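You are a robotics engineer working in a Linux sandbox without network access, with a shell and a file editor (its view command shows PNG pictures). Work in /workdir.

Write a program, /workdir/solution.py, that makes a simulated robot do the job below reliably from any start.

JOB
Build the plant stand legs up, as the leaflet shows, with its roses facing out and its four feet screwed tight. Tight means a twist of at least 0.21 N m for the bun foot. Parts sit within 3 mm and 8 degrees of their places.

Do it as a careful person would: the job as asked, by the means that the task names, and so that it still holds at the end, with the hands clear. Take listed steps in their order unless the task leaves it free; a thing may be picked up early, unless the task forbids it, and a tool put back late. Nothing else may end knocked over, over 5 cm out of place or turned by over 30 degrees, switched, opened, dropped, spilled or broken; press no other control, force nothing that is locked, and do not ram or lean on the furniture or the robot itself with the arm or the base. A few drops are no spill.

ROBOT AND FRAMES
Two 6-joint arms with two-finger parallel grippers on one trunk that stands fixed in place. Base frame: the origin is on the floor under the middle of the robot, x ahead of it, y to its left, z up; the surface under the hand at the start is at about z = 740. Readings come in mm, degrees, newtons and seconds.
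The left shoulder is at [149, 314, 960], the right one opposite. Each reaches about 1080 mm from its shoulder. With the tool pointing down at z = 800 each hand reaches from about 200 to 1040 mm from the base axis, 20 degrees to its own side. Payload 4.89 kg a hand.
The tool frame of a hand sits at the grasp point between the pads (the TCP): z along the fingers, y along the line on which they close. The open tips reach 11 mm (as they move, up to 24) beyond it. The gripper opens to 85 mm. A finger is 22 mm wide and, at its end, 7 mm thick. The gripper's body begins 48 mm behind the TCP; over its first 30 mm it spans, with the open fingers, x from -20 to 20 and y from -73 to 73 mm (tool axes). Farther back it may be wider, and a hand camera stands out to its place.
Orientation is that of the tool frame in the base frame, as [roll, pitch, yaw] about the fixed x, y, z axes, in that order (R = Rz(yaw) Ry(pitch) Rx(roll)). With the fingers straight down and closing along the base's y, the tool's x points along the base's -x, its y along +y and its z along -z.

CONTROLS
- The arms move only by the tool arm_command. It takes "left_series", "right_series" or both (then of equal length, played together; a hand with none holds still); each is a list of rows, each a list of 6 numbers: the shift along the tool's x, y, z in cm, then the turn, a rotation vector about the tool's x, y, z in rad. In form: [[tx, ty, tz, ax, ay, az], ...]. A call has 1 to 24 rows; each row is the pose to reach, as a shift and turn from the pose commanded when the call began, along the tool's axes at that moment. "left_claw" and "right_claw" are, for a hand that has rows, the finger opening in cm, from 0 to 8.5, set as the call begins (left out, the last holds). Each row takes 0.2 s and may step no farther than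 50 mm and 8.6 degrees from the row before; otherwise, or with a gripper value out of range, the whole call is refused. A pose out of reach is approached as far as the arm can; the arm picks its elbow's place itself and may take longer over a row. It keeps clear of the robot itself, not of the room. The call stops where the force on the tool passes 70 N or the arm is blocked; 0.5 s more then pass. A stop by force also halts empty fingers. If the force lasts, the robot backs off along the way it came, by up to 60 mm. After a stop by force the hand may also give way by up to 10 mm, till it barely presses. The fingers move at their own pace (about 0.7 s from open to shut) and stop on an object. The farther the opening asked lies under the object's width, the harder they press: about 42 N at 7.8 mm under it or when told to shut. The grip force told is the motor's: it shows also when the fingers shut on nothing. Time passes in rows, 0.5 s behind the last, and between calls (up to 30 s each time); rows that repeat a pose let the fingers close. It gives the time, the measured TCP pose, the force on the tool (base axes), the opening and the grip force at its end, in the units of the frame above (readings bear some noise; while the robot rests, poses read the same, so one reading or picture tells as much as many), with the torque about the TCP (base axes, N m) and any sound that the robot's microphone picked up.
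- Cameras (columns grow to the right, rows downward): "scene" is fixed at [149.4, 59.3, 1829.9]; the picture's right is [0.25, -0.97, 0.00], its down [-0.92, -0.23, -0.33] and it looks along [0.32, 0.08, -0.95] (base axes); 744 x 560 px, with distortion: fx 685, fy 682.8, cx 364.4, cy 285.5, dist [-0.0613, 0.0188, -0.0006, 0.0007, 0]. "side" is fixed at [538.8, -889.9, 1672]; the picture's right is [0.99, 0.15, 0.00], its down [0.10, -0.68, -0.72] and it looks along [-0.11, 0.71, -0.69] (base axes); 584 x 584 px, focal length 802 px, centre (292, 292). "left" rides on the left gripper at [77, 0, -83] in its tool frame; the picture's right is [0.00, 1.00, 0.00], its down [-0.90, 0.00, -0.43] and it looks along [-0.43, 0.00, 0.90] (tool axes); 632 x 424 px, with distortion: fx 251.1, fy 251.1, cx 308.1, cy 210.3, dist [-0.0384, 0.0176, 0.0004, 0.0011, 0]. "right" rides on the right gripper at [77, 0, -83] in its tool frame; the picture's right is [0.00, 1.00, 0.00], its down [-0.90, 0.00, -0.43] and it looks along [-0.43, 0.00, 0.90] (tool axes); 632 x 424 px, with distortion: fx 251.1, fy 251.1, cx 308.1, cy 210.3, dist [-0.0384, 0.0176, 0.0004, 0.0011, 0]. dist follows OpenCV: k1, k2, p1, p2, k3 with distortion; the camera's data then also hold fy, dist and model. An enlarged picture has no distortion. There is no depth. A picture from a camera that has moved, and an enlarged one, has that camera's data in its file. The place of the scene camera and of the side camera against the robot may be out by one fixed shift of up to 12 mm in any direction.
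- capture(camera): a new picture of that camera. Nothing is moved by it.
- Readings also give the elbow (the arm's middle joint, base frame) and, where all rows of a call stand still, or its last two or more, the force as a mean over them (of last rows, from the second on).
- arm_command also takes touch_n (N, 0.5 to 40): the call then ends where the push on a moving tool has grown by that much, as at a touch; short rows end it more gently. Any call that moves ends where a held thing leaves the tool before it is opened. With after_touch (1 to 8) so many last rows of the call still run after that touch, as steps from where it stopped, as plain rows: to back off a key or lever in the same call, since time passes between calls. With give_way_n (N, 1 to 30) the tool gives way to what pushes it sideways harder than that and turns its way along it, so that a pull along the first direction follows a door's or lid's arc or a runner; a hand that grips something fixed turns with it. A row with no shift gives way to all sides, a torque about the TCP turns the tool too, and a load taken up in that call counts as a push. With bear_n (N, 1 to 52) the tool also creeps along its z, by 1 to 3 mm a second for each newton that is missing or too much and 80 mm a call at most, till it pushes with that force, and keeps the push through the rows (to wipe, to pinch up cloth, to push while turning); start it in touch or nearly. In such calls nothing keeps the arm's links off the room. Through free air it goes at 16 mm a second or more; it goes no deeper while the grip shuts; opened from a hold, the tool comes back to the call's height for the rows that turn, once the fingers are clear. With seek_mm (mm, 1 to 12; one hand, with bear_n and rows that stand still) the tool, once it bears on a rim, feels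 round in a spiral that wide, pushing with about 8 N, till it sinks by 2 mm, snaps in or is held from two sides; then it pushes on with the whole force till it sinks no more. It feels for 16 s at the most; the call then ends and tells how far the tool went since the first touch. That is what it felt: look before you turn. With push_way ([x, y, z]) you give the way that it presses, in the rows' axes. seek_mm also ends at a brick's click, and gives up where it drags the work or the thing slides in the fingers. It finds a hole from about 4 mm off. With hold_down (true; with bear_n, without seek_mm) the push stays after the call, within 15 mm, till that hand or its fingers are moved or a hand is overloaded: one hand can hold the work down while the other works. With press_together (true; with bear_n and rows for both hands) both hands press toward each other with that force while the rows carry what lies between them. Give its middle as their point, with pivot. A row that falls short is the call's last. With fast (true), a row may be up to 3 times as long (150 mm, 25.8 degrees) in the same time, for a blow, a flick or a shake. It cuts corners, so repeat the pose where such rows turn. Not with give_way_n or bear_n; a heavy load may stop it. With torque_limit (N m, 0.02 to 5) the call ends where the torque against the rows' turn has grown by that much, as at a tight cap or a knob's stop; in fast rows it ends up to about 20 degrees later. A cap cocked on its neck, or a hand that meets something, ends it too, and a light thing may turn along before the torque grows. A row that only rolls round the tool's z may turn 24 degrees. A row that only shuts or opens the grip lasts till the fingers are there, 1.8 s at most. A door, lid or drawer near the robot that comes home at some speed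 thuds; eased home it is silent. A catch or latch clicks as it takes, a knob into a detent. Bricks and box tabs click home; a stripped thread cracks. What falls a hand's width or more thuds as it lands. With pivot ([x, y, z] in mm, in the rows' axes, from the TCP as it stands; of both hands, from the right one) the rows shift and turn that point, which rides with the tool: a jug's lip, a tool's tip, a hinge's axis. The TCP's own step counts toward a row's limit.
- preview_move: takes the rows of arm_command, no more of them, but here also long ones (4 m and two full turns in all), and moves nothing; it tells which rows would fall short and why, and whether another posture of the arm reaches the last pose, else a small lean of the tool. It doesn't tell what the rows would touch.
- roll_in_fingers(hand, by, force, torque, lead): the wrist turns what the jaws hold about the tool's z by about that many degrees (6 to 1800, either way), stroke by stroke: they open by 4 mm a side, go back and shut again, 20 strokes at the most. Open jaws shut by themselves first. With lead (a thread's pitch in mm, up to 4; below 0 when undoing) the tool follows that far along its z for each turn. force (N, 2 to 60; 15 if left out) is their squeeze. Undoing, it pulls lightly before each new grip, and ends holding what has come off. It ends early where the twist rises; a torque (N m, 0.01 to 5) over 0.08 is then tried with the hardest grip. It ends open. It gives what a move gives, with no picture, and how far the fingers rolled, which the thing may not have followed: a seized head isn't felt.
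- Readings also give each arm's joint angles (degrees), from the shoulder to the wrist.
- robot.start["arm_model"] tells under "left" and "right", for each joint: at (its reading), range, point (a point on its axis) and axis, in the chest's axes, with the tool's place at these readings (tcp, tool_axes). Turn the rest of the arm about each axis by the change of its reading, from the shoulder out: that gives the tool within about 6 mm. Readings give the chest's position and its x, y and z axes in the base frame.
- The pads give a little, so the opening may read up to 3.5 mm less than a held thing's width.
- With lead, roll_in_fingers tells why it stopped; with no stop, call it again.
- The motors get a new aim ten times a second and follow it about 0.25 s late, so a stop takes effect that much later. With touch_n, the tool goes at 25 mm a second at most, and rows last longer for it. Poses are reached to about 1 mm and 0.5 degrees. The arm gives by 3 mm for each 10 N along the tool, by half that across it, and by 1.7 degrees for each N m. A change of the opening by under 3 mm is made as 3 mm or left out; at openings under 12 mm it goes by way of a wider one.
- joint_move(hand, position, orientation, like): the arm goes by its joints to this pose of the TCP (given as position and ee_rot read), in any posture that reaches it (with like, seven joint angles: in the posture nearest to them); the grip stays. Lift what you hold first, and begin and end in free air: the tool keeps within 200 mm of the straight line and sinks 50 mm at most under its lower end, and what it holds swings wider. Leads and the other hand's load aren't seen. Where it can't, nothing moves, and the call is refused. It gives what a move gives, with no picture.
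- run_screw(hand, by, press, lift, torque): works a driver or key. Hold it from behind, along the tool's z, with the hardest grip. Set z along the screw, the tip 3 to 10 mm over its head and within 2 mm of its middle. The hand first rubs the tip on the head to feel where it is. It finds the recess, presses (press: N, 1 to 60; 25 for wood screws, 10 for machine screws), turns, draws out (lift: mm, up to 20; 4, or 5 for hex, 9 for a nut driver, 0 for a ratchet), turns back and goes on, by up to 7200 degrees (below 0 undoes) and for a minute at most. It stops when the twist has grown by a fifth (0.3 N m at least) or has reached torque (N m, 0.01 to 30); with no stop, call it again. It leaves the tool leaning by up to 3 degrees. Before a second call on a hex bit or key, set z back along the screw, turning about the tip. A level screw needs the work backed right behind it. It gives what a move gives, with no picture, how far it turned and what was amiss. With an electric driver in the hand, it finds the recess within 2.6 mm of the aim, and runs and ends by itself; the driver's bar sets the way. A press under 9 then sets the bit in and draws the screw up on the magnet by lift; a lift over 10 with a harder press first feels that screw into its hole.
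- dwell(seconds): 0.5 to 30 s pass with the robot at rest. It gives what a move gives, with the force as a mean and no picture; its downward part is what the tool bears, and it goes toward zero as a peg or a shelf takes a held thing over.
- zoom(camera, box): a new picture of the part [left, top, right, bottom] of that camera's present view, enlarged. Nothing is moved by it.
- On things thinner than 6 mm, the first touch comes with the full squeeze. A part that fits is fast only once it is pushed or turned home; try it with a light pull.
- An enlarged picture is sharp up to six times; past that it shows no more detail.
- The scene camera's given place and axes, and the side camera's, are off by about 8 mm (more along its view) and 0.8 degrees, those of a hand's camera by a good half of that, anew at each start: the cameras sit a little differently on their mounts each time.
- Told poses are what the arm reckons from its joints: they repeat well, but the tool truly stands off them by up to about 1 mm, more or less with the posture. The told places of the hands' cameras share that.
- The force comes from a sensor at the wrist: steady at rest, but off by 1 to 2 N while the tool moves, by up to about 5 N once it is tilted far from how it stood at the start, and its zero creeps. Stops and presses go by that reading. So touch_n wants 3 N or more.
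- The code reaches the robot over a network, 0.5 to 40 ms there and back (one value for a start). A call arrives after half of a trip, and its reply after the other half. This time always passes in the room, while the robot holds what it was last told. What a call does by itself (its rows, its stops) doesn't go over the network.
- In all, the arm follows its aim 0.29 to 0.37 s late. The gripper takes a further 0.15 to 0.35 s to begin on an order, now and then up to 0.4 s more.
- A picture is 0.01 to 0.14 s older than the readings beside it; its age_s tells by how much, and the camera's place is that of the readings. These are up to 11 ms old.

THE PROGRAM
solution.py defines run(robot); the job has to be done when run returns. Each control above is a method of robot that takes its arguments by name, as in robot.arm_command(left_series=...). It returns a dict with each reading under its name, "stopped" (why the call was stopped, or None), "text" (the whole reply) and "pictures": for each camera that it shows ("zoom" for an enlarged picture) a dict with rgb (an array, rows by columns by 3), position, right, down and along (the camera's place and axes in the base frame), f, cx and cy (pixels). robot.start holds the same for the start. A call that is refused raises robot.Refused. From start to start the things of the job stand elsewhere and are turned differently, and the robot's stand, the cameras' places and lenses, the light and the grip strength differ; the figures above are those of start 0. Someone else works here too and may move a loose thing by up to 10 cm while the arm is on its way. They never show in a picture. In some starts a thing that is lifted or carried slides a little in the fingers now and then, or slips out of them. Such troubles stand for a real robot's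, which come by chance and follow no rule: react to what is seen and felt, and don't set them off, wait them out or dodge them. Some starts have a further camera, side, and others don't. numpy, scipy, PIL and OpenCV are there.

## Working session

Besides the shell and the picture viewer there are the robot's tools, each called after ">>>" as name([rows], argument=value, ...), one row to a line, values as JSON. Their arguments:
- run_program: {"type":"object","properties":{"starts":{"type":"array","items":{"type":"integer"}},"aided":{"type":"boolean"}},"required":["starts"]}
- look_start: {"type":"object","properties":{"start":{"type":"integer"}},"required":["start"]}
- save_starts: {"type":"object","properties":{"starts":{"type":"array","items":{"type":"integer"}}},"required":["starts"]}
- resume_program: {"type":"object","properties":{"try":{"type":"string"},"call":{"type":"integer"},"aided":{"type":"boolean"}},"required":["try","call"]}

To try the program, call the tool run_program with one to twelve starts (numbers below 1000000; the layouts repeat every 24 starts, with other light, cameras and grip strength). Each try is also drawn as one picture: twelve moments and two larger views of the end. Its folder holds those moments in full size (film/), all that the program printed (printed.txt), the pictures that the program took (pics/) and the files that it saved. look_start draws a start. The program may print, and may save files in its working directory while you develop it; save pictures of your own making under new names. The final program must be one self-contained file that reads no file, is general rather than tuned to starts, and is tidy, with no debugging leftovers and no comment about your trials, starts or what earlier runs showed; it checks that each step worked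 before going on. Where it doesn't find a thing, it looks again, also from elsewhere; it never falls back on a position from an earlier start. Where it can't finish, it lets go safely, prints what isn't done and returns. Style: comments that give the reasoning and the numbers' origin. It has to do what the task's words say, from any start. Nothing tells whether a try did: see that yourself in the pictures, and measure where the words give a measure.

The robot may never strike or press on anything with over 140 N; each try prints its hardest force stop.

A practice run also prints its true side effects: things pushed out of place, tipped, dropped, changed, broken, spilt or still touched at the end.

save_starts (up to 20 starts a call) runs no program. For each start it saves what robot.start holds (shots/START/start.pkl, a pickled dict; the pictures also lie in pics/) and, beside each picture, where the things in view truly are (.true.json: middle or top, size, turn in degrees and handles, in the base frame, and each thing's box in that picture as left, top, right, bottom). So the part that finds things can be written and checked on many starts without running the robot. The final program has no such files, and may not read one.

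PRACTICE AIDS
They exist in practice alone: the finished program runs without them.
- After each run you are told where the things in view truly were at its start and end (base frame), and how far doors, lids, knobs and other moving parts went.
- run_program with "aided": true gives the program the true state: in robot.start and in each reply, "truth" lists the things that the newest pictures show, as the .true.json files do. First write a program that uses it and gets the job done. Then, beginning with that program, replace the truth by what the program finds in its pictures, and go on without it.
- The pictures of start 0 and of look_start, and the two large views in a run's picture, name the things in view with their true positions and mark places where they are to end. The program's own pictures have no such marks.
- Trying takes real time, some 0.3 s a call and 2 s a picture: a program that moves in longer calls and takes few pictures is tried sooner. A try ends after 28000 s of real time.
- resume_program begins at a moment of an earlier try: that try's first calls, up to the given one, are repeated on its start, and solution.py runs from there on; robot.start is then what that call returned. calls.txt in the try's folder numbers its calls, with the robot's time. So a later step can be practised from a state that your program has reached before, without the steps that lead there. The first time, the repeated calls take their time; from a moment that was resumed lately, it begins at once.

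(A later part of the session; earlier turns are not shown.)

View /workdir/pics/m.png

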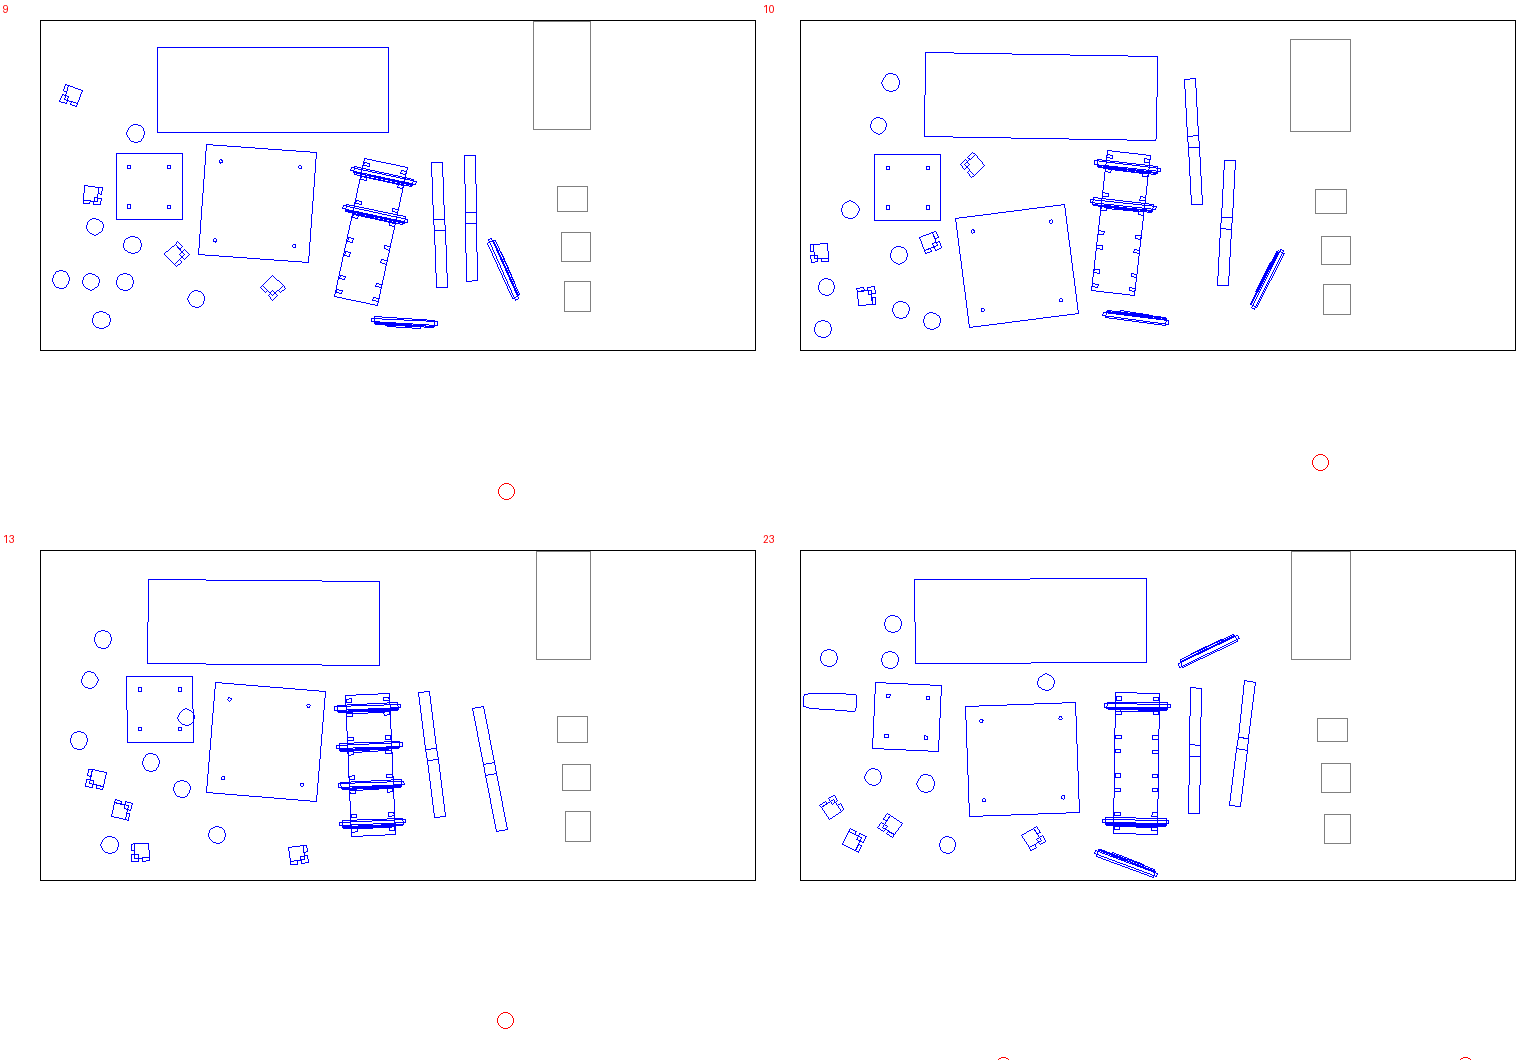

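```bash
cd /workdir; wc -l src/*; cat src/00_head.py src/10_geom.py src/20_shapes.py src/25_parts.py
```

```text
    17 src/00_head.py
    81 src/10_geom.py
   145 src/20_shapes.py
    68 src/25_parts.py
   268 src/30_vision.py
   228 src/40_arm.py
   172 src/50_rig.py
    92 src/60_bench.py
   329 src/65_survey.py
   118 src/70_site.py
   325 src/75_plan.py
   178 src/80_crew.py
   146 src/85_work.py
   322 src/90_build.py
  2489 total
"""Builds the plant stand legs up, in the leaflet's order.

The scene camera finds the bench and the loose parts; a hand camera then fits each part's edges
just before it is gripped, again in the fingers, and together with the stand just before it goes on.
Lengths are in mm, angles in degrees, forces in N. Poses are 4 x 4 matrices in the base frame.
"""
import copy
import functools
import itertools

import cv2
import numpy as np
from scipy.optimize import differential_evolution
from scipy.spatial.transform import Rotation

cv2.setNumThreads(1)


# ---------------------------------------------------------------- poses

def shift(x=0.0, y=0.0, z=0.0):
    T = np.eye(4)
    T[:3, 3] = x, y, z
    return T


def turn(axis, degrees):
    i, j = {"x": (1, 2), "y": (2, 0), "z": (0, 1)}[axis]
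    c, s = np.cos(np.radians(degrees)), np.sin(np.radians(degrees))
    T = np.eye(4)
    T[i, i], T[i, j], T[j, i], T[j, j] = c, -s, s, c
    return T


def inverse(T):
    U = np.eye(4)
    U[:3, :3] = T[:3, :3].T
    U[:3, 3] = -T[:3, :3].T @ T[:3, 3]
    return U


def apply(T, points):
    return np.asarray(points, float) @ T[:3, :3].T + T[:3, 3]


def from_twist(twist):
    """Pose from a shift and a rotation vector in radians."""
    T = shift(*twist[:3])
    T[:3, :3] = Rotation.from_rotvec(twist[3:]).as_matrix()
    return T


def to_twist(T):
    return np.r_[T[:3, 3], Rotation.from_matrix(T[:3, :3]).as_rotvec()]


def apart(A, B):
    """Distance and angle between two poses."""
    twist = to_twist(inverse(A) @ B)
    return norm(twist[:3]), np.degrees(norm(twist[3:]))


def blend(A, B, share):
    return A @ from_twist(share * to_twist(inverse(A) @ B))


def straight(start, goal, stride):
    """Poses that lead from one to another in steps of at most that length and 7.5 degrees."""
    distance, angle = apart(start, goal)
    n = int(max(distance / stride, angle / 7.5)) + 1
    return [blend(start, goal, (k + 1) / n) for k in range(n)]


def heading(vector):
    return np.degrees(np.arctan2(vector[1], vector[0]))


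def wrap(degrees, period=360.0):
    return (degrees + period / 2) % period - period / 2


def norm(vectors):
    return np.sqrt(np.einsum("...i,...i", vectors, vectors))


def largest(vectors):
    """The largest of three coordinates; several times as quick as max."""
    return np.maximum(np.maximum(vectors[..., 0], vectors[..., 1]), vectors[..., 2])


def unit(vectors):
    return vectors / np.maximum(norm(vectors), 1e-9)[..., None]


def hand_pose(point, side, lean=0.0):
    """Fingers down at a point, the camera on the heading `side`, the hand leaning toward the camera."""
    return shift(*point) @ turn("z", side) @ turn("y", lean) @ turn("x", 180)


# ---------------------------------------------------------------- shapes

UP = np.array([0.0, 0.0, 1.0])


def box(x0, x1, y0, y1, z0, z1):
    return np.array([[x0, y0, z0], [x1, y1, z1]], float)


def corners(bounds):
    return np.array(list(itertools.product(*np.transpose(bounds))))


def line_marks(a, b, facing, step):
    """Points, tangents and the surface's normal along a line drawn on a surface."""
    a, b = np.array(a, float), np.array(b, float)
    n = max(4, int(norm(b - a) / step))
    points = a + np.outer((np.arange(n) + 0.5) / n, b - a)
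    return np.c_[points, np.tile(unit(b - a), (n, 1)), np.tile(facing, (n, 1))]


def ring_marks(x, y, z, radius, facing, n=20):
    t = np.arange(n) * 2 * np.pi / n
    c, s, o = np.cos(t), np.sin(t), np.zeros(n)
    return np.c_[x + radius * c, y + radius * s, o + z, -s, c, o, o, o, o + facing]


class Shape:
    """A union of boxes and of solids turned about z, with the lines that a camera sees on it.

    A turned solid is (x, y, profile), the profile a list of (z, radius) from the bottom up.
    `hidden` boxes block the view and the way, but their edges are too vague to be fitted.
    """

    def __init__(self, boxes=(), turned=(), marks=(), hidden=(), step=3.0, bevel=0.5):
        self.boxes = np.array(list(boxes) + list(hidden)).reshape(-1, 2, 3)
        self.turned = [(np.array([x, y]), np.array(profile, float)) for x, y, profile in turned]
        self.marks = np.vstack(list(marks) + [np.zeros((0, 9))])
        self.bevel = bevel
        # Points whose convex hulls make up the shape.
        self.pieces = [corners(b) for b in self.boxes]
        self.pieces += [np.vstack([ring_marks(*xy, z, r, 1, 12)[:, :3] for z, r in profile]) for xy, profile in self.turned]
        self.hull = np.vstack(self.pieces)
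        self.bounds = np.array([self.hull.min(0), self.hull.max(0)])
        self.middle = self.bounds.mean(0)
        self.radius = norm(self.bounds[1] - self.middle)
        self.creases = self._find_creases(boxes, step)
        self.flanks, self.rims, self.grooves = self._find_flanks(step), self._find_rims(step, 1), self._find_rims(step, -1)

    def distance(self, points):
        """Signed distance of points from the shape; measured radially on the turned solids."""
        out = np.full(points.shape[:-1], 1e6)
        for low, high in self.boxes:
            d = np.maximum(low - points, points - high)
            out = np.minimum(out, norm(np.maximum(d, 0)) + np.minimum(largest(d), 0))
        for xy, profile in self.turned:
            z = points[..., 2]
            dr = norm(points[..., :2] - xy) - np.interp(z, *profile.T)
            dz = np.maximum(profile[0, 0] - z, z - profile[-1, 0])
            out = np.minimum(out, np.hypot(np.maximum(dr, 0), np.maximum(dz, 0)) + np.minimum(np.maximum(dr, dz), 0))
        return out

    def skin(self, step):
        """Points spread over the surface."""
        points = []
        for low, high in self.boxes:
            ticks = [np.linspace(a, b, int(np.ceil((b - a) / step)) + 1) for a, b in zip(low, high)]
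            points.append(np.stack(np.meshgrid(*ticks), -1).reshape(-1, 3))
        for xy, profile in self.turned:
            for z in np.linspace(profile[0, 0], profile[-1, 0], int(np.ptp(profile[:, 0]) / step) + 2):
                r = np.interp(z, *profile.T)
                points.append(ring_marks(*xy, z, r, 1, int(2 * np.pi * r / step) + 3)[:, :3])
        points = np.vstack(points)
        return points[self.distance(points) > -0.5]

    def _find_creases(self, boxes, step):
        """Points on the boxes' edges that are outer edges of the union: point, tangent, both normals."""
        rows = [np.zeros((0, 12))]
        for b, axis, i, j in itertools.product(boxes, range(3), (0, 1), (0, 1)):
            u, v = (axis + 1) % 3, (axis + 2) % 3
            ends = np.zeros((2, 3))
            ends[:, axis], ends[:, u], ends[:, v] = b[:, axis] + [0.7, -0.7], b[i, u], b[j, v]
            n1, n2 = np.eye(3)[u] * (2 * i - 1), np.eye(3)[v] * (2 * j - 1)
            line = line_marks(*ends, n1, step)
            free = [self.distance(line[:, :3] + 0.2 * (s * n1 + t * n2)) > 0 for s, t in ((1, 1), (1, -1), (-1, 1))]
            rows.append(np.c_[line, np.tile(n2, (len(line), 1))][np.all(free, 0)])
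        rows = np.vstack(rows)
        return rows[np.sort(np.unique(np.round(rows[:, :3] / (0.3 * step)), axis=0, return_index=True)[1])]

    def _find_flanks(self, step):
        """Points along the turned profiles: axis x and y, z, radius, and the normal's r and z parts."""
        rows = [np.zeros((0, 6))]
        for xy, profile in self.turned:
            for a, b in zip(profile[:-1], profile[1:]):
                n = max(1, int(norm(b - a) / step))
                dz, dr = unit(b - a)
                points = a + np.outer((np.arange(n) + 0.5) / n, b - a)
                rows.append(np.c_[np.tile(xy, (n, 1)), points, np.tile([dz, -dr], (n, 1))])
        return np.vstack(rows)

    def _find_rims(self, step, sign):
        """Points round the outer (sign 1) or inner (-1) corners of the turned profiles: point, tangent, both normals."""
        rows = [np.zeros((0, 12))]
        for xy, profile in self.turned:
            slopes = unit(np.diff(np.vstack([[profile[0, 0], 0], profile, [profile[-1, 0], 0]]), axis=0))
            for (z, r), below, above in zip(profile, slopes, slopes[1:]):
                if sign * (below[1] - above[1]) > 0:
                    ring = ring_marks(*xy, z, r, 1, int(2 * np.pi * r / step) + 6)
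                    radial = np.cross(ring[:, 3:6], UP)
                    rows.append(np.c_[ring[:, :6], *(dz * radial - dr * UP for dz, dr in (below, above))])
        return np.vstack(rows)

    def lines(self, eye):
        """Points and tangents of the creases, outlines and marks that face an eye (in the shape's frame)."""
        marks = self.marks[np.sum(unit(eye - self.marks[:, :3]) * self.marks[:, 6:], 1) > 0.15]
        p, tangent, n1, n2 = np.split(self.creases, 4, 1)
        ray = unit(eye - p)
        f1, f2 = np.sum(ray * n1, 1, keepdims=True), np.sum(ray * n2, 1, keepdims=True)
        # A rounded edge shows at its middle when both faces are seen, else where the ray grazes it.
        out = np.where(f1 * f2 > 0, unit(n1 + n2), unit(np.abs(f2) * n1 + np.abs(f1) * n2))
        seen = np.maximum(f1, f2)[:, 0] > 0.05
        found = [marks[:, :6], np.c_[p + self.bevel * (out - n1 - n2), tangent][seen]]
        p, tangent, n1, n2 = np.split(self.grooves, 4, 1)
        found.append(self.grooves[np.minimum(np.sum((eye - p) * n1, 1), np.sum((eye - p) * n2, 1)) > 0, :6])
        # On a turned solid the outline runs where the surface turns away from the eye.
        p, tangent, n1, n2 = np.split(self.rims, 4, 1)
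        outline = [self.rims[np.sum((eye - p) * n1, 1) * np.sum((eye - p) * n2, 1) < 0, :6]]
        xy, z, r, nr, nz = self.flanks[:, :2], *self.flanks[:, 2:].T
        offset = eye[:2] - xy
        cos = (nr * r - nz * (eye[2] - z)) / np.maximum(nr * norm(offset), 1e-9)
        for sign in (1, -1):
            t = np.arctan2(offset[:, 1], offset[:, 0]) + sign * np.arccos(np.clip(cos, -1, 1))
            radial = np.c_[np.cos(t), np.sin(t)]
            p = np.c_[xy + r[:, None] * radial, z]
            outline.append(np.c_[p, unit(np.cross(np.c_[nr[:, None] * radial, nz], eye - p))][np.abs(cos) < 1])
        outline = np.vstack(outline)
        if not len(self.boxes):
            # A bead hardly shows against the same part's paint behind it.
            beyond = outline[:, None, :3] + unit(outline[:, None, :3] - eye) * np.arange(4, 90, 4.0)[:, None]
            outline = outline[self.distance(beyond).min(1) > -0.4]
        found.append(outline)
        found = np.vstack(found)
        return found[:, :3], found[:, 3:]


# ---------------------------------------------------------------- the kit
# Sizes were measured in calibrated hand-camera pictures. Each frame has its origin in the middle of
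# the underside, as the part stands in the finished piece.

ROD_PITCH = 72.0        # the rods stand this far from the top's middle, along both of its sides
BOARD, ROD_TIP = 16.0, 175.0
BLOCK_HEIGHT, APRON_HEIGHT, LEG_HEIGHT, RAIL_HEIGHT, FOOT_HEIGHT = 40.0, 39.0, 95.0, 12.0, 27.0
RAIL_HOLE = ROD_PITCH * 2 ** 0.5
CORNERS = [(-1, -1), (1, -1), (1, 1), (-1, 1)]

STAND = Shape(
    boxes=[box(-100, 100, -100, 100, 0, BOARD)],
    turned=[(ROD_PITCH * x, ROD_PITCH * y, [(BOARD, 3), (ROD_TIP - 1, 3), (ROD_TIP, 2)]) for x, y in CORNERS],
    marks=[line_marks((90 * a[0], 90 * a[1], BOARD), (90 * b[0], 90 * b[1], BOARD), UP, 4)
           for a, b in zip(CORNERS, CORNERS[1:] + CORNERS[:1])]
    + [ring_marks(ROD_PITCH * x, ROD_PITCH * y, ROD_TIP, 2, 1, 10) for x, y in CORNERS],
    step=7, bevel=1.5)

TIPS = Shape(
    turned=[(ROD_PITCH * x, ROD_PITCH * y, [(ROD_TIP - 40, 3), (ROD_TIP - 1, 3), (ROD_TIP, 2)]) for x, y in CORNERS],
    marks=[ring_marks(ROD_PITCH * x, ROD_PITCH * y, ROD_TIP, 2, 1, 12) for x, y in CORNERS], step=1.5)

# The slots, 7.2 wide and 6 deep, open toward +x and +y.
BLOCK = Shape(
    boxes=[box(-16, 10, -16, 10, 0, 40), box(10, 16, -16, -3.6, 0, 40),
           box(-16, -3.6, 10, 16, 0, 40), box(3.6, 16, 3.6, 16, 0, 40)],
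    marks=[ring_marks(0, 0, BLOCK_HEIGHT, 3.8, 1), ring_marks(0, 0, 0, 3.8, -1)], step=2)
SLOT_RIMS = Shape(hidden=BLOCK.boxes, marks=[
    line_marks((*a[::order], BLOCK_HEIGHT), (*b[::order], BLOCK_HEIGHT), UP, 0.8) for order in (1, -1)
    for a, b in (((10, -3), (10, 3)), ((11, -3.6), (15, -3.6)), ((11, 3.6), (15, 3.6)))])

# The rose and two rows of beads stand out on the side toward -y, where they blur the long edges.
APRON = Shape(
    boxes=[box(-55, 55, -6, 6, 0, APRON_HEIGHT), box(-60, 60, -3.1, 3.1, 0, APRON_HEIGHT)],
    hidden=[box(-53, 53, -8, -5, 0, 7), box(-53, 53, -8, -5, 32, APRON_HEIGHT), box(-30, 30, -10, -5, 11, 28)],
    marks=[line_marks((x, -2.5, z), (x, 2.5, z), facing * UP, 1) for x in (-54.5, 54.5) for z, facing in ((APRON_HEIGHT, 1), (0, -1))],
    step=2.5, bevel=0.8)
APRON_BODY = Shape(hidden=APRON.boxes[:1])

LEG = Shape(
    turned=[(0, 0, [(0, 13.6), (1.3, 15), (5.5, 15), (7, 14), (9, 15), (11.8, 15.4), (14.6, 15), (17.3, 13.8), (20, 15),
                    (23, 15.4), (26, 14.8), (29, 13), (36, 14.3), (55, 13.3), (74, 11.7), (77, 10.8), (79.5, 12.4),
                    (82, 12.9), (84.5, 12.4), (87, 11), (93.7, 11), (95, 9.8)])],
    marks=[ring_marks(0, 0, LEG_HEIGHT, 3.9, 1), ring_marks(0, 0, 0, 3.9, -1)])

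# The notch, half as deep as the rail, is on top.
RAIL = Shape(
    boxes=[box(-114, -10.3, -10, 10, 0, 12), box(10.3, 114, -10, 10, 0, 12), box(-10.3, 10.3, -10, 10, 0, 5.8)],
    marks=[ring_marks(side * RAIL_HOLE, 0, z, 3.8, facing)
           for side in (1, -1) for z, facing in ((RAIL_HEIGHT, 1), (0, -1))], step=4)

# The ring on top is the rim of the brown felt pad.
FOOT = Shape(
    turned=[(0, 0, [(0, 9.8), (3, 12.5), (8, 15.7), (17.5, 16.1), (21, 15.2), (24, 13.1), (26.5, 9.4)])],
    marks=[ring_marks(0, 0, 26.5, 8.1, 1, 30), ring_marks(0, 0, 0, 3.5, -1)], step=2.5)

# The two holders that the kit comes on: a board with pegs for legs, a rack with stops for aprons.
PEG_BOARD = Shape(boxes=[box(-60, 60, -60, 60, 0, 9)], step=5,
                  hidden=[box(-3, 3, -3, 3, 9, 31) + [36 * x, 36 * y, 0] for x, y in CORNERS])
RACK = Shape(boxes=[box(-128.2, 128.2, -40, 40, 0, 6)], step=5,
             hidden=[box(-3, 3, -5, 5, 6, 16) + [x + 13 * side, 34 * y, 0] for x in (-105, -35, 35, 105) for side, y in CORNERS])

# An A3 sheet on a board; its frame has x along the lower edge and y up the sheet. It leans 30 degrees back.
LEAFLET = Shape(boxes=[box(-210.5, 210.5, 0, 301, -3, 0)], step=8)
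LEAFLET_SLOPE = 60.0
EASEL = Shape(hidden=[box(-210.5, 210.5, 0, 301, -170, 0)])
```

```bash
cd /workdir; cat src/50_rig.py src/85_work.py
```

```text
# ---------------------------------------------------------------- commanding the robot

class Trouble(Exception):
    """A step did not go as planned."""


class BadHold(Trouble):
    """Only the way in which a part sits in the fingers is amiss."""


class Rig:
    """The robot's controls, with the last readings and each hand's commanded pose."""

    def __init__(self, robot):
        self.robot, self.reading = robot, dict(robot.start)
        self.arms = {hand: Arm(hand, robot.start) for hand in HANDS}
        self.aim = {hand: self.pose(hand) for hand in HANDS}
        self.mounts = {camera: np.eye(4) for camera in HANDS + ("scene",)}
        self.lenses = {hand: View(hand, robot.start["pictures"][hand], self.mounts) for hand in HANDS}
        self.lenses["scene"] = self._view("scene", robot.start["pictures"]["scene"])
        # Where each hand's camera is told to sit in the tool frame.
        self.seats = {hand: inverse(self.aim[hand]) @ self.lenses[hand].told for hand in HANDS}

    def pose(self, hand):
        T = shift(*self.reading[hand + "_position"])
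        T[:3, :3] = Rotation.from_euler("xyz", self.reading[hand + "_ee_rot"], degrees=True).as_matrix()
        return T

    def joints(self, hand):
        # The third of the seven angles belongs to a joint that this arm doesn't have.
        return np.delete(self.reading[hand + "_joint angles"], 2)

    def opening(self, hand):
        return self.reading[hand + "_opening"]

    def force(self, hand):
        return np.array(self.reading[hand + "_ft_force"])

    def balls(self, hand):
        return self.arms[hand].place(self.joints(hand))[1][0]

    def call(self, control, **arguments):
        try:
            reply = getattr(self.robot, control)(**arguments)
        except self.robot.Refused as refusal:
            raise Trouble(f"the robot refused a move: {refusal}") from refusal
        self.reading.update(reply)
        return reply

    def torque(self, hand):
        """The torque about the TCP at rest; single readings scatter by 0.03 N m."""
        return np.mean([self.call("dwell", seconds=0.5)[hand + "_torque"] for _ in range(3)], 0)

    def _rows(self, hand, poses):
        return {hand + "_series": [(to_twist(inverse(self.aim[hand]) @ T) / [10, 10, 10, 1, 1, 1]).tolist() for T in poses]}

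    def play(self, hand, poses, opening=None, **options):
        """Pass through tool poses; gives the reason for a stop, or None."""
        if opening is not None:
            options[hand + "_claw"] = float(opening) / 10
        # A call takes 24 rows; 21 rows of 8 degrees keep its rotation vectors under half a turn.
        for first in range(0, len(poses), 21):
            rows = poses[first:first + 21]
            stopped = self.call("arm_command", **self._rows(hand, rows), **options)["stopped"]
            # The arm follows its aim to about 1 mm; after a stop or a larger miss, go on from where it is.
            miss, twist = apart(rows[-1], self.pose(hand))
            self.aim[hand] = self.pose(hand) if stopped or miss > 2.5 or twist > 1.5 else rows[-1]
            if stopped:
                return stopped
            if miss > 8 or twist > 5:
                return "fell short"
        return None

    def bear_down(self, hand, force, steps, **options):
        """Push straight down with a force while the tool goes through these sideways steps."""
        poses = [shift(*step) @ self.aim[hand] for step in steps]
        self.call("arm_command", **self._rows(hand, poses), bear_n=force, push_way=(-self.aim[hand][2, :3]).tolist(), **options)
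        self.aim[hand] = self.pose(hand)

    def glide(self, hand, goal, stride=25.0, **options):
        """Move the tool in a straight line; gives the reason for a stop, or None."""
        return self.play(hand, straight(self.aim[hand], goal, stride), **options)

    def grip(self, hand, opening):
        """Open or shut the fingers and wait for them; gives the opening reached."""
        self.play(hand, [self.aim[hand]], opening)
        for _ in range(4):
            before = self.opening(hand)
            self.play(hand, [self.aim[hand]])
            if abs(self.opening(hand) - before) < 0.5:
                break
        return self.opening(hand)

    def follow(self, hand, way, goal, opening=None):
        """Go through a list of joint angles and end at the pose that the last of them stands for."""
        Q = np.vstack([np.linspace(a, b, int(np.abs(b - a).max() * 2) + 2) for a, b in zip(way, way[1:])])
        poses = self.arms[hand].place(Q)[0]
        # Rows of at most 38 mm and 7.5 degrees, and a short first and last one for a soft start and stop.
        steps = np.array([apart(A, B) for A, B in zip(poses, poses[1:])])
        progress = np.r_[0, np.cumsum(np.maximum((steps / [34, 6.5]).max(1), np.abs(np.diff(Q, axis=0)).max(1) / 8))]
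        n = int(progress[-1]) + 1
        marks = (np.arange(n) + 0.5) / n * progress[-1]
        rows = [poses[k] for k in np.searchsorted(progress, marks)]
        stopped = self.play(hand, rows + [goal], opening)
        if stopped:
            raise Trouble(f"the {hand} arm stopped on its way: {stopped}")

    def lens(self, camera, tool=None):
        """The camera's whole view, without a new picture; a hand's camera as it is with the tool there."""
        view = self.lenses[camera]
        if camera in HANDS:
            view.told = (self.pose(camera) if tool is None else tool) @ self.seats[camera]
        return view

    def look(self, camera, points=None):
        """A new picture: the whole view, or enlarged so that it just holds these points."""
        if points is None:
            picture = self.robot.capture(camera=camera)["pictures"][camera]
        else:
            lens = self.lens(camera)
            size = np.array(lens.rgb.shape[1::-1], float)
            uv = np.clip(lens.project(points), 0, size)
            # Pictures gain no detail beyond six times.
            half = size / 2 * np.clip((np.ptp(uv, axis=0) / size).max(), 1 / 6, 1)
            middle = np.clip((uv.min(0) + uv.max(0)) / 2, half, size - half)
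            picture = self._zoom(camera, middle - half, middle + half)
        return self._view(camera, picture)

    def _view(self, camera, picture):
        """A picture's view, with the parts of the robot that are in the way marked."""
        view = View(camera, picture, self.mounts)
        if camera in HANDS:
            view.tool = view.told @ inverse(self.seats[camera])
            view.cover_fingers(self.opening(camera), 1.5)
        else:
            for ball in np.vstack([self.balls(hand) for hand in HANDS]):
                view.cover(ball[:3] + ring_marks(0, 0, 0, ball[3] + 12, 1, 12)[:, :3] @ view.pose[:3, :3].T)
        return view

    def _zoom(self, camera, low, high):
        return self.robot.zoom(camera=camera, box=np.r_[low, high].tolist())["pictures"]["zoom"]

    def mosaic(self, points):
        """One large scene picture with pixels of 0.7 mm, pieced together from enlarged ones that cover these points."""
        lens = self.lens("scene")
        zoom = np.median(lens.pixel(points)) / 0.7
        size = np.array(lens.rgb.shape[1::-1], float)
        uv = lens.project(points[lens.shows(points, 0)])
        low, high = np.maximum(uv.min(0) - 10, 0), np.minimum(uv.max(0) + 10, size)
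        tile = size / zoom
        counts = np.ceil((high - low) / (tile - 8)).astype(int)
        canvas = None
        for corner in itertools.product(*(np.linspace(a, b, n) for a, b, n in zip(low, high - tile, counts))):
            corner = np.clip(corner, 0, size - tile)
            if not np.any(np.all((uv > corner) & (uv < corner + tile), 1)):
                continue
            piece = self._zoom("scene", corner, corner + tile)
            if canvas is None:
                # Enlarged pictures share the camera's axes, so they differ only by scale and shift.
                centre = (lens.centre - low + 12) * zoom
                canvas = dict(piece, f=lens.focal[0] * zoom, cx=centre[0], cy=centre[1])
                canvas["open"] = np.zeros(((high - low + 24) * zoom).astype(int)[::-1], np.uint8)
                canvas["rgb"] = np.zeros(canvas["open"].shape + (3,), np.uint8)
            scale = canvas["f"] / piece["f"]
            offset = centre - 0.5 - scale * (np.array([piece["cx"], piece["cy"]]) - 0.5)
            for layer, content in (("rgb", piece["rgb"]), ("open", np.ones(piece["rgb"].shape[:2], np.uint8))):
                cv2.warpAffine(np.ascontiguousarray(content), np.c_[scale * np.eye(2), offset], canvas["open"].shape[::-1],
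                               canvas[layer], cv2.INTER_LINEAR, cv2.BORDER_TRANSPARENT)
        canvas["open"] = cv2.erode(canvas["open"], np.ones((9, 9), np.uint8))
        return self._view("scene", canvas)


# ---------------------------------------------------------------- picking up and putting down

class Handler(Crew):
    """Grips parts, keeps track of how they sit in the fingers, and lets them go."""

    def go(self, hand, poses, **options):
        stopped = self.rig.play(hand, poses, **options)
        if stopped:
            raise Trouble(f"the {hand} hand stopped: {stopped}")

    def move(self, hand, goal, stride=25.0, **options):
        self.go(hand, straight(self.rig.aim[hand], goal, stride), **options)

    def line_up(self, hand, goal):
        """Come down to a pose more exactly than one move does; gives the aim's offset, or None after a touch."""
        offset = np.eye(4)
        for attempt in range(4):
            if attempt:
                # The joints stick by up to a millimetre, so a small correction needs a fresh run-up.
                self.move(hand, raised(goal, 7) @ offset)
            if self.rig.glide(hand, goal @ offset, 5.0, touch_n=6):
                return None
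            miss = inverse(self.rig.pose(hand)) @ goal
            sideways = norm((goal[:3, 3] - self.rig.pose(hand)[:3, 3])[:2])
            if sideways + apart(LEVEL, miss)[1] < 0.4:
                break
            offset = offset @ blend(LEVEL, miss, 0.8)
        return offset

    def pick(self, part, grip):
        """Look at a part from close by, grip it and lift it; gives False if the grip has to be planned anew."""
        rig, site, hand, hold = self.rig, self.site, grip.hand, grip.hold
        self.travel(hand, grip.way()[-1], hold.opening, grip.out[-1][2])
        view = self.look(hand, part.pose, part.shape.bounds, 22)
        seen = examine(view, part.kind, part.pose, spreads([3, 3, 0.3], [0.2, 0.2, 3]), 6, site.screens(part))
        if seen.support < part.kind.least:
            site.things.remove(part)
            site.refuted.append(part)
            raise Trouble(f"the {part.kind.name} is no longer where it was")
        change, offset, part.pose = seen.pose @ inverse(part.pose), seen.middle - part.middle, seen.pose
        if norm(offset) > 5 or apart(LEVEL, change)[1] > 8:
            return False
        # In a tight spot the hand keeps the direction that was found to be free.
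        grip = Grip(hand, hold, (change if hold in HOLDS[part.kind] else shift(*offset)) @ grip.pose, grip.out)
        self.move(hand, grip.way()[-1])
        self.go(hand, grip.way(5.0)[-2::-1], touch_n=7)
        # The fingers draw the part into their middle and square with their pads.
        miss = inverse(rig.pose(hand)) @ grip.tool
        opening = rig.grip(hand, 0)
        if not hold.least < opening < hold.width + 4:
            rig.grip(hand, hold.opening)
            raise Trouble(f"the fingers shut to {opening:.0f} mm on the {part.kind.name}")
        site.loads[hand] = Load(part, hold, shift(miss[0, 3], 0, miss[2, 3]) @ inverse(hold.tool))
        part.times_gripped += 1
        self.go(hand, grip.way(8.0)[1:])
        self.sight_held(hand)
        return True

    def _look_at_held(self, hand, bounds=None, border=0.0):
        view = self.look(hand, None if bounds is None else self.rig.pose(hand) @ self.site.loads[hand].seated, bounds, border)
        view.cover_fingers(self.rig.opening(hand), 0.3)
        return view

    def sight_held(self, hand, closely=False):
        """Measure how the part sits in the fingers; gives whether it was found there."""
        load, tool = self.site.loads[hand], self.rig.pose(hand)
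        part, shape, before = load.part, load.part.shape, tool @ load.seated
        if self.rig.opening(hand) < load.hold.least:
            raise Trouble(f"the {part.kind.name} has slipped out of the fingers")
        if load.hold not in HOLDS[part.kind]:
            return False
        views, others = [self._look_at_held(hand, shape.bounds, 14)], self.site.screens(part)
        proof, T = find_held(views[0], shape, before, others, range(-4, 29, 4), range(-14, 15, 7))
        if proof < 0.7:
            # Held off its middle, a part may have swung till it hangs straight down.
            lever = apply(inverse(PADS) @ load.seated, shape.middle)
            tips = np.sign(np.cross(lever, -tool[2, :3])[1]) * np.arange(21, 92, 7)
            far_proof, U = find_held(self._look_at_held(hand), shape, T, others, (0, 6, 12), tips)
            proof, T = (far_proof, U) if apart(T, U)[1] > 10 else (proof, T)
        if proof < 0.45:
            return False
        if closely:
            T = refit_held(views, shape, T, others, 1.0, 1.0, 2.5)[1]
            load.seated = inverse(tool) @ T
            # A long part fills the picture, so its two ends get enlarged ones of their own.
            for end in (0, 1) if part.kind in LONG else ():
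                bounds = shape.bounds.copy()
                bounds[1 - end, 0] = 0.8 * bounds[end, 0]
                if views[0].clear(apply(T, corners(bounds))).any():
                    views.append(self._look_at_held(hand, bounds, 3))
            T = refit_held(views[1:] or views, shape, T, others, 1.0, 1.0, 1.5)[1]
        part.pose, load.seated = T, inverse(tool) @ T
        return True

    def let_go(self, hand):
        load = self.site.loads.pop(hand)
        load.part.pose = self.rig.pose(hand) @ load.seated
        self.rig.grip(hand, load.hold.opening)

    def way_down(self, grip):
        """Tool poses that take the held part from its first touch of the bench to lying as planned."""
        load, room = self.site.loads[grip.hand], self._room(grip.hand, NO_ARM)
        hull, pivot = load.part.shape.hull, (inverse(load.seated) @ PADS)[:3, 3]
        # The hand leans to undo a tip in the fingers, as far as there is room for that.
        for share in (1.0, 0.7, 0.4, 0.0):
            tool = blend(grip.tool, load.tool_for(grip.pose), share)
            tool = shift(*apply(grip.pose, pivot) - (tool @ PADS)[:3, 3]) @ tool
            if room.gap_along([tool, raised(tool, HOVER + 10)], hand_skin(load.hold.opening)) > -1:
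                break
        # The bench undoes the rest: the part rolls down about its lowest corner, turning between the pads.
        hanging = tool @ load.seated
        heel = hull[np.argmin(apply(hanging, hull)[:, 2] + 0.3 * apply(grip.pose, hull)[:, 2])]
        poses = [blend(hanging, grip.pose, share) for share in np.linspace(0, 1, int(apart(hanging, grip.pose)[1] / 2) + 1)]
        return [shift(*(T - grip.pose)[:3, :3] @ (pivot - heel)) @ tool for T in poses]

    def set_down(self, grip):
        """Put the held part on the bench."""
        rig, hand, part = self.rig, grip.hand, self.site.loads[grip.hand].part
        self.travel(hand, raised(self.way_down(grip)[0], HOVER), below=HOVER)
        self.sight_held(hand)
        way = self.way_down(grip)
        self.move(hand, raised(way[0], max(rig.aim[hand][2, 3] - way[0][2, 3], 15)))
        rig.glide(hand, raised(way[0], 6), 5.0, touch_n=7)
        if len(way) > 3:
            rig.glide(hand, raised(way[0], -3), 1.0, touch_n=4)
            miss = rig.pose(hand)[:3, 3] - way[0][:3, 3] - UP
            rig.play(hand, [shift(*share * miss) @ T for share, T in zip(np.linspace(1, 0, len(way)), way)], touch_n=15)
        rig.glide(hand, raised(way[-1], -3), 1.0, touch_n=4)
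        self.let_go(hand)
        part.pose = grip.pose
        self.move(hand, raised(rig.aim[hand], HOVER), 18.0)
        if self.site.stands_still(self.look(hand, part.pose, part.shape.bounds, 22), part) is False:
            self.site.things.remove(part)
            self.survey(True)

    def put_back(self, hand):
        """Find the held part a place on the bench, resting as it did before."""
        load = self.site.loads[hand]
        part = load.part
        plan = Planner(self.rig, self.site).set_down(
            part, [Grip(hand, load.hold, part.pose)], [part.kind.resting(load.origin)], lambda pose: 0.0)
        if not plan:
            raise Trouble(f"there is no room to put the {part.kind.name} down")
        self.set_down(plan[2])
```

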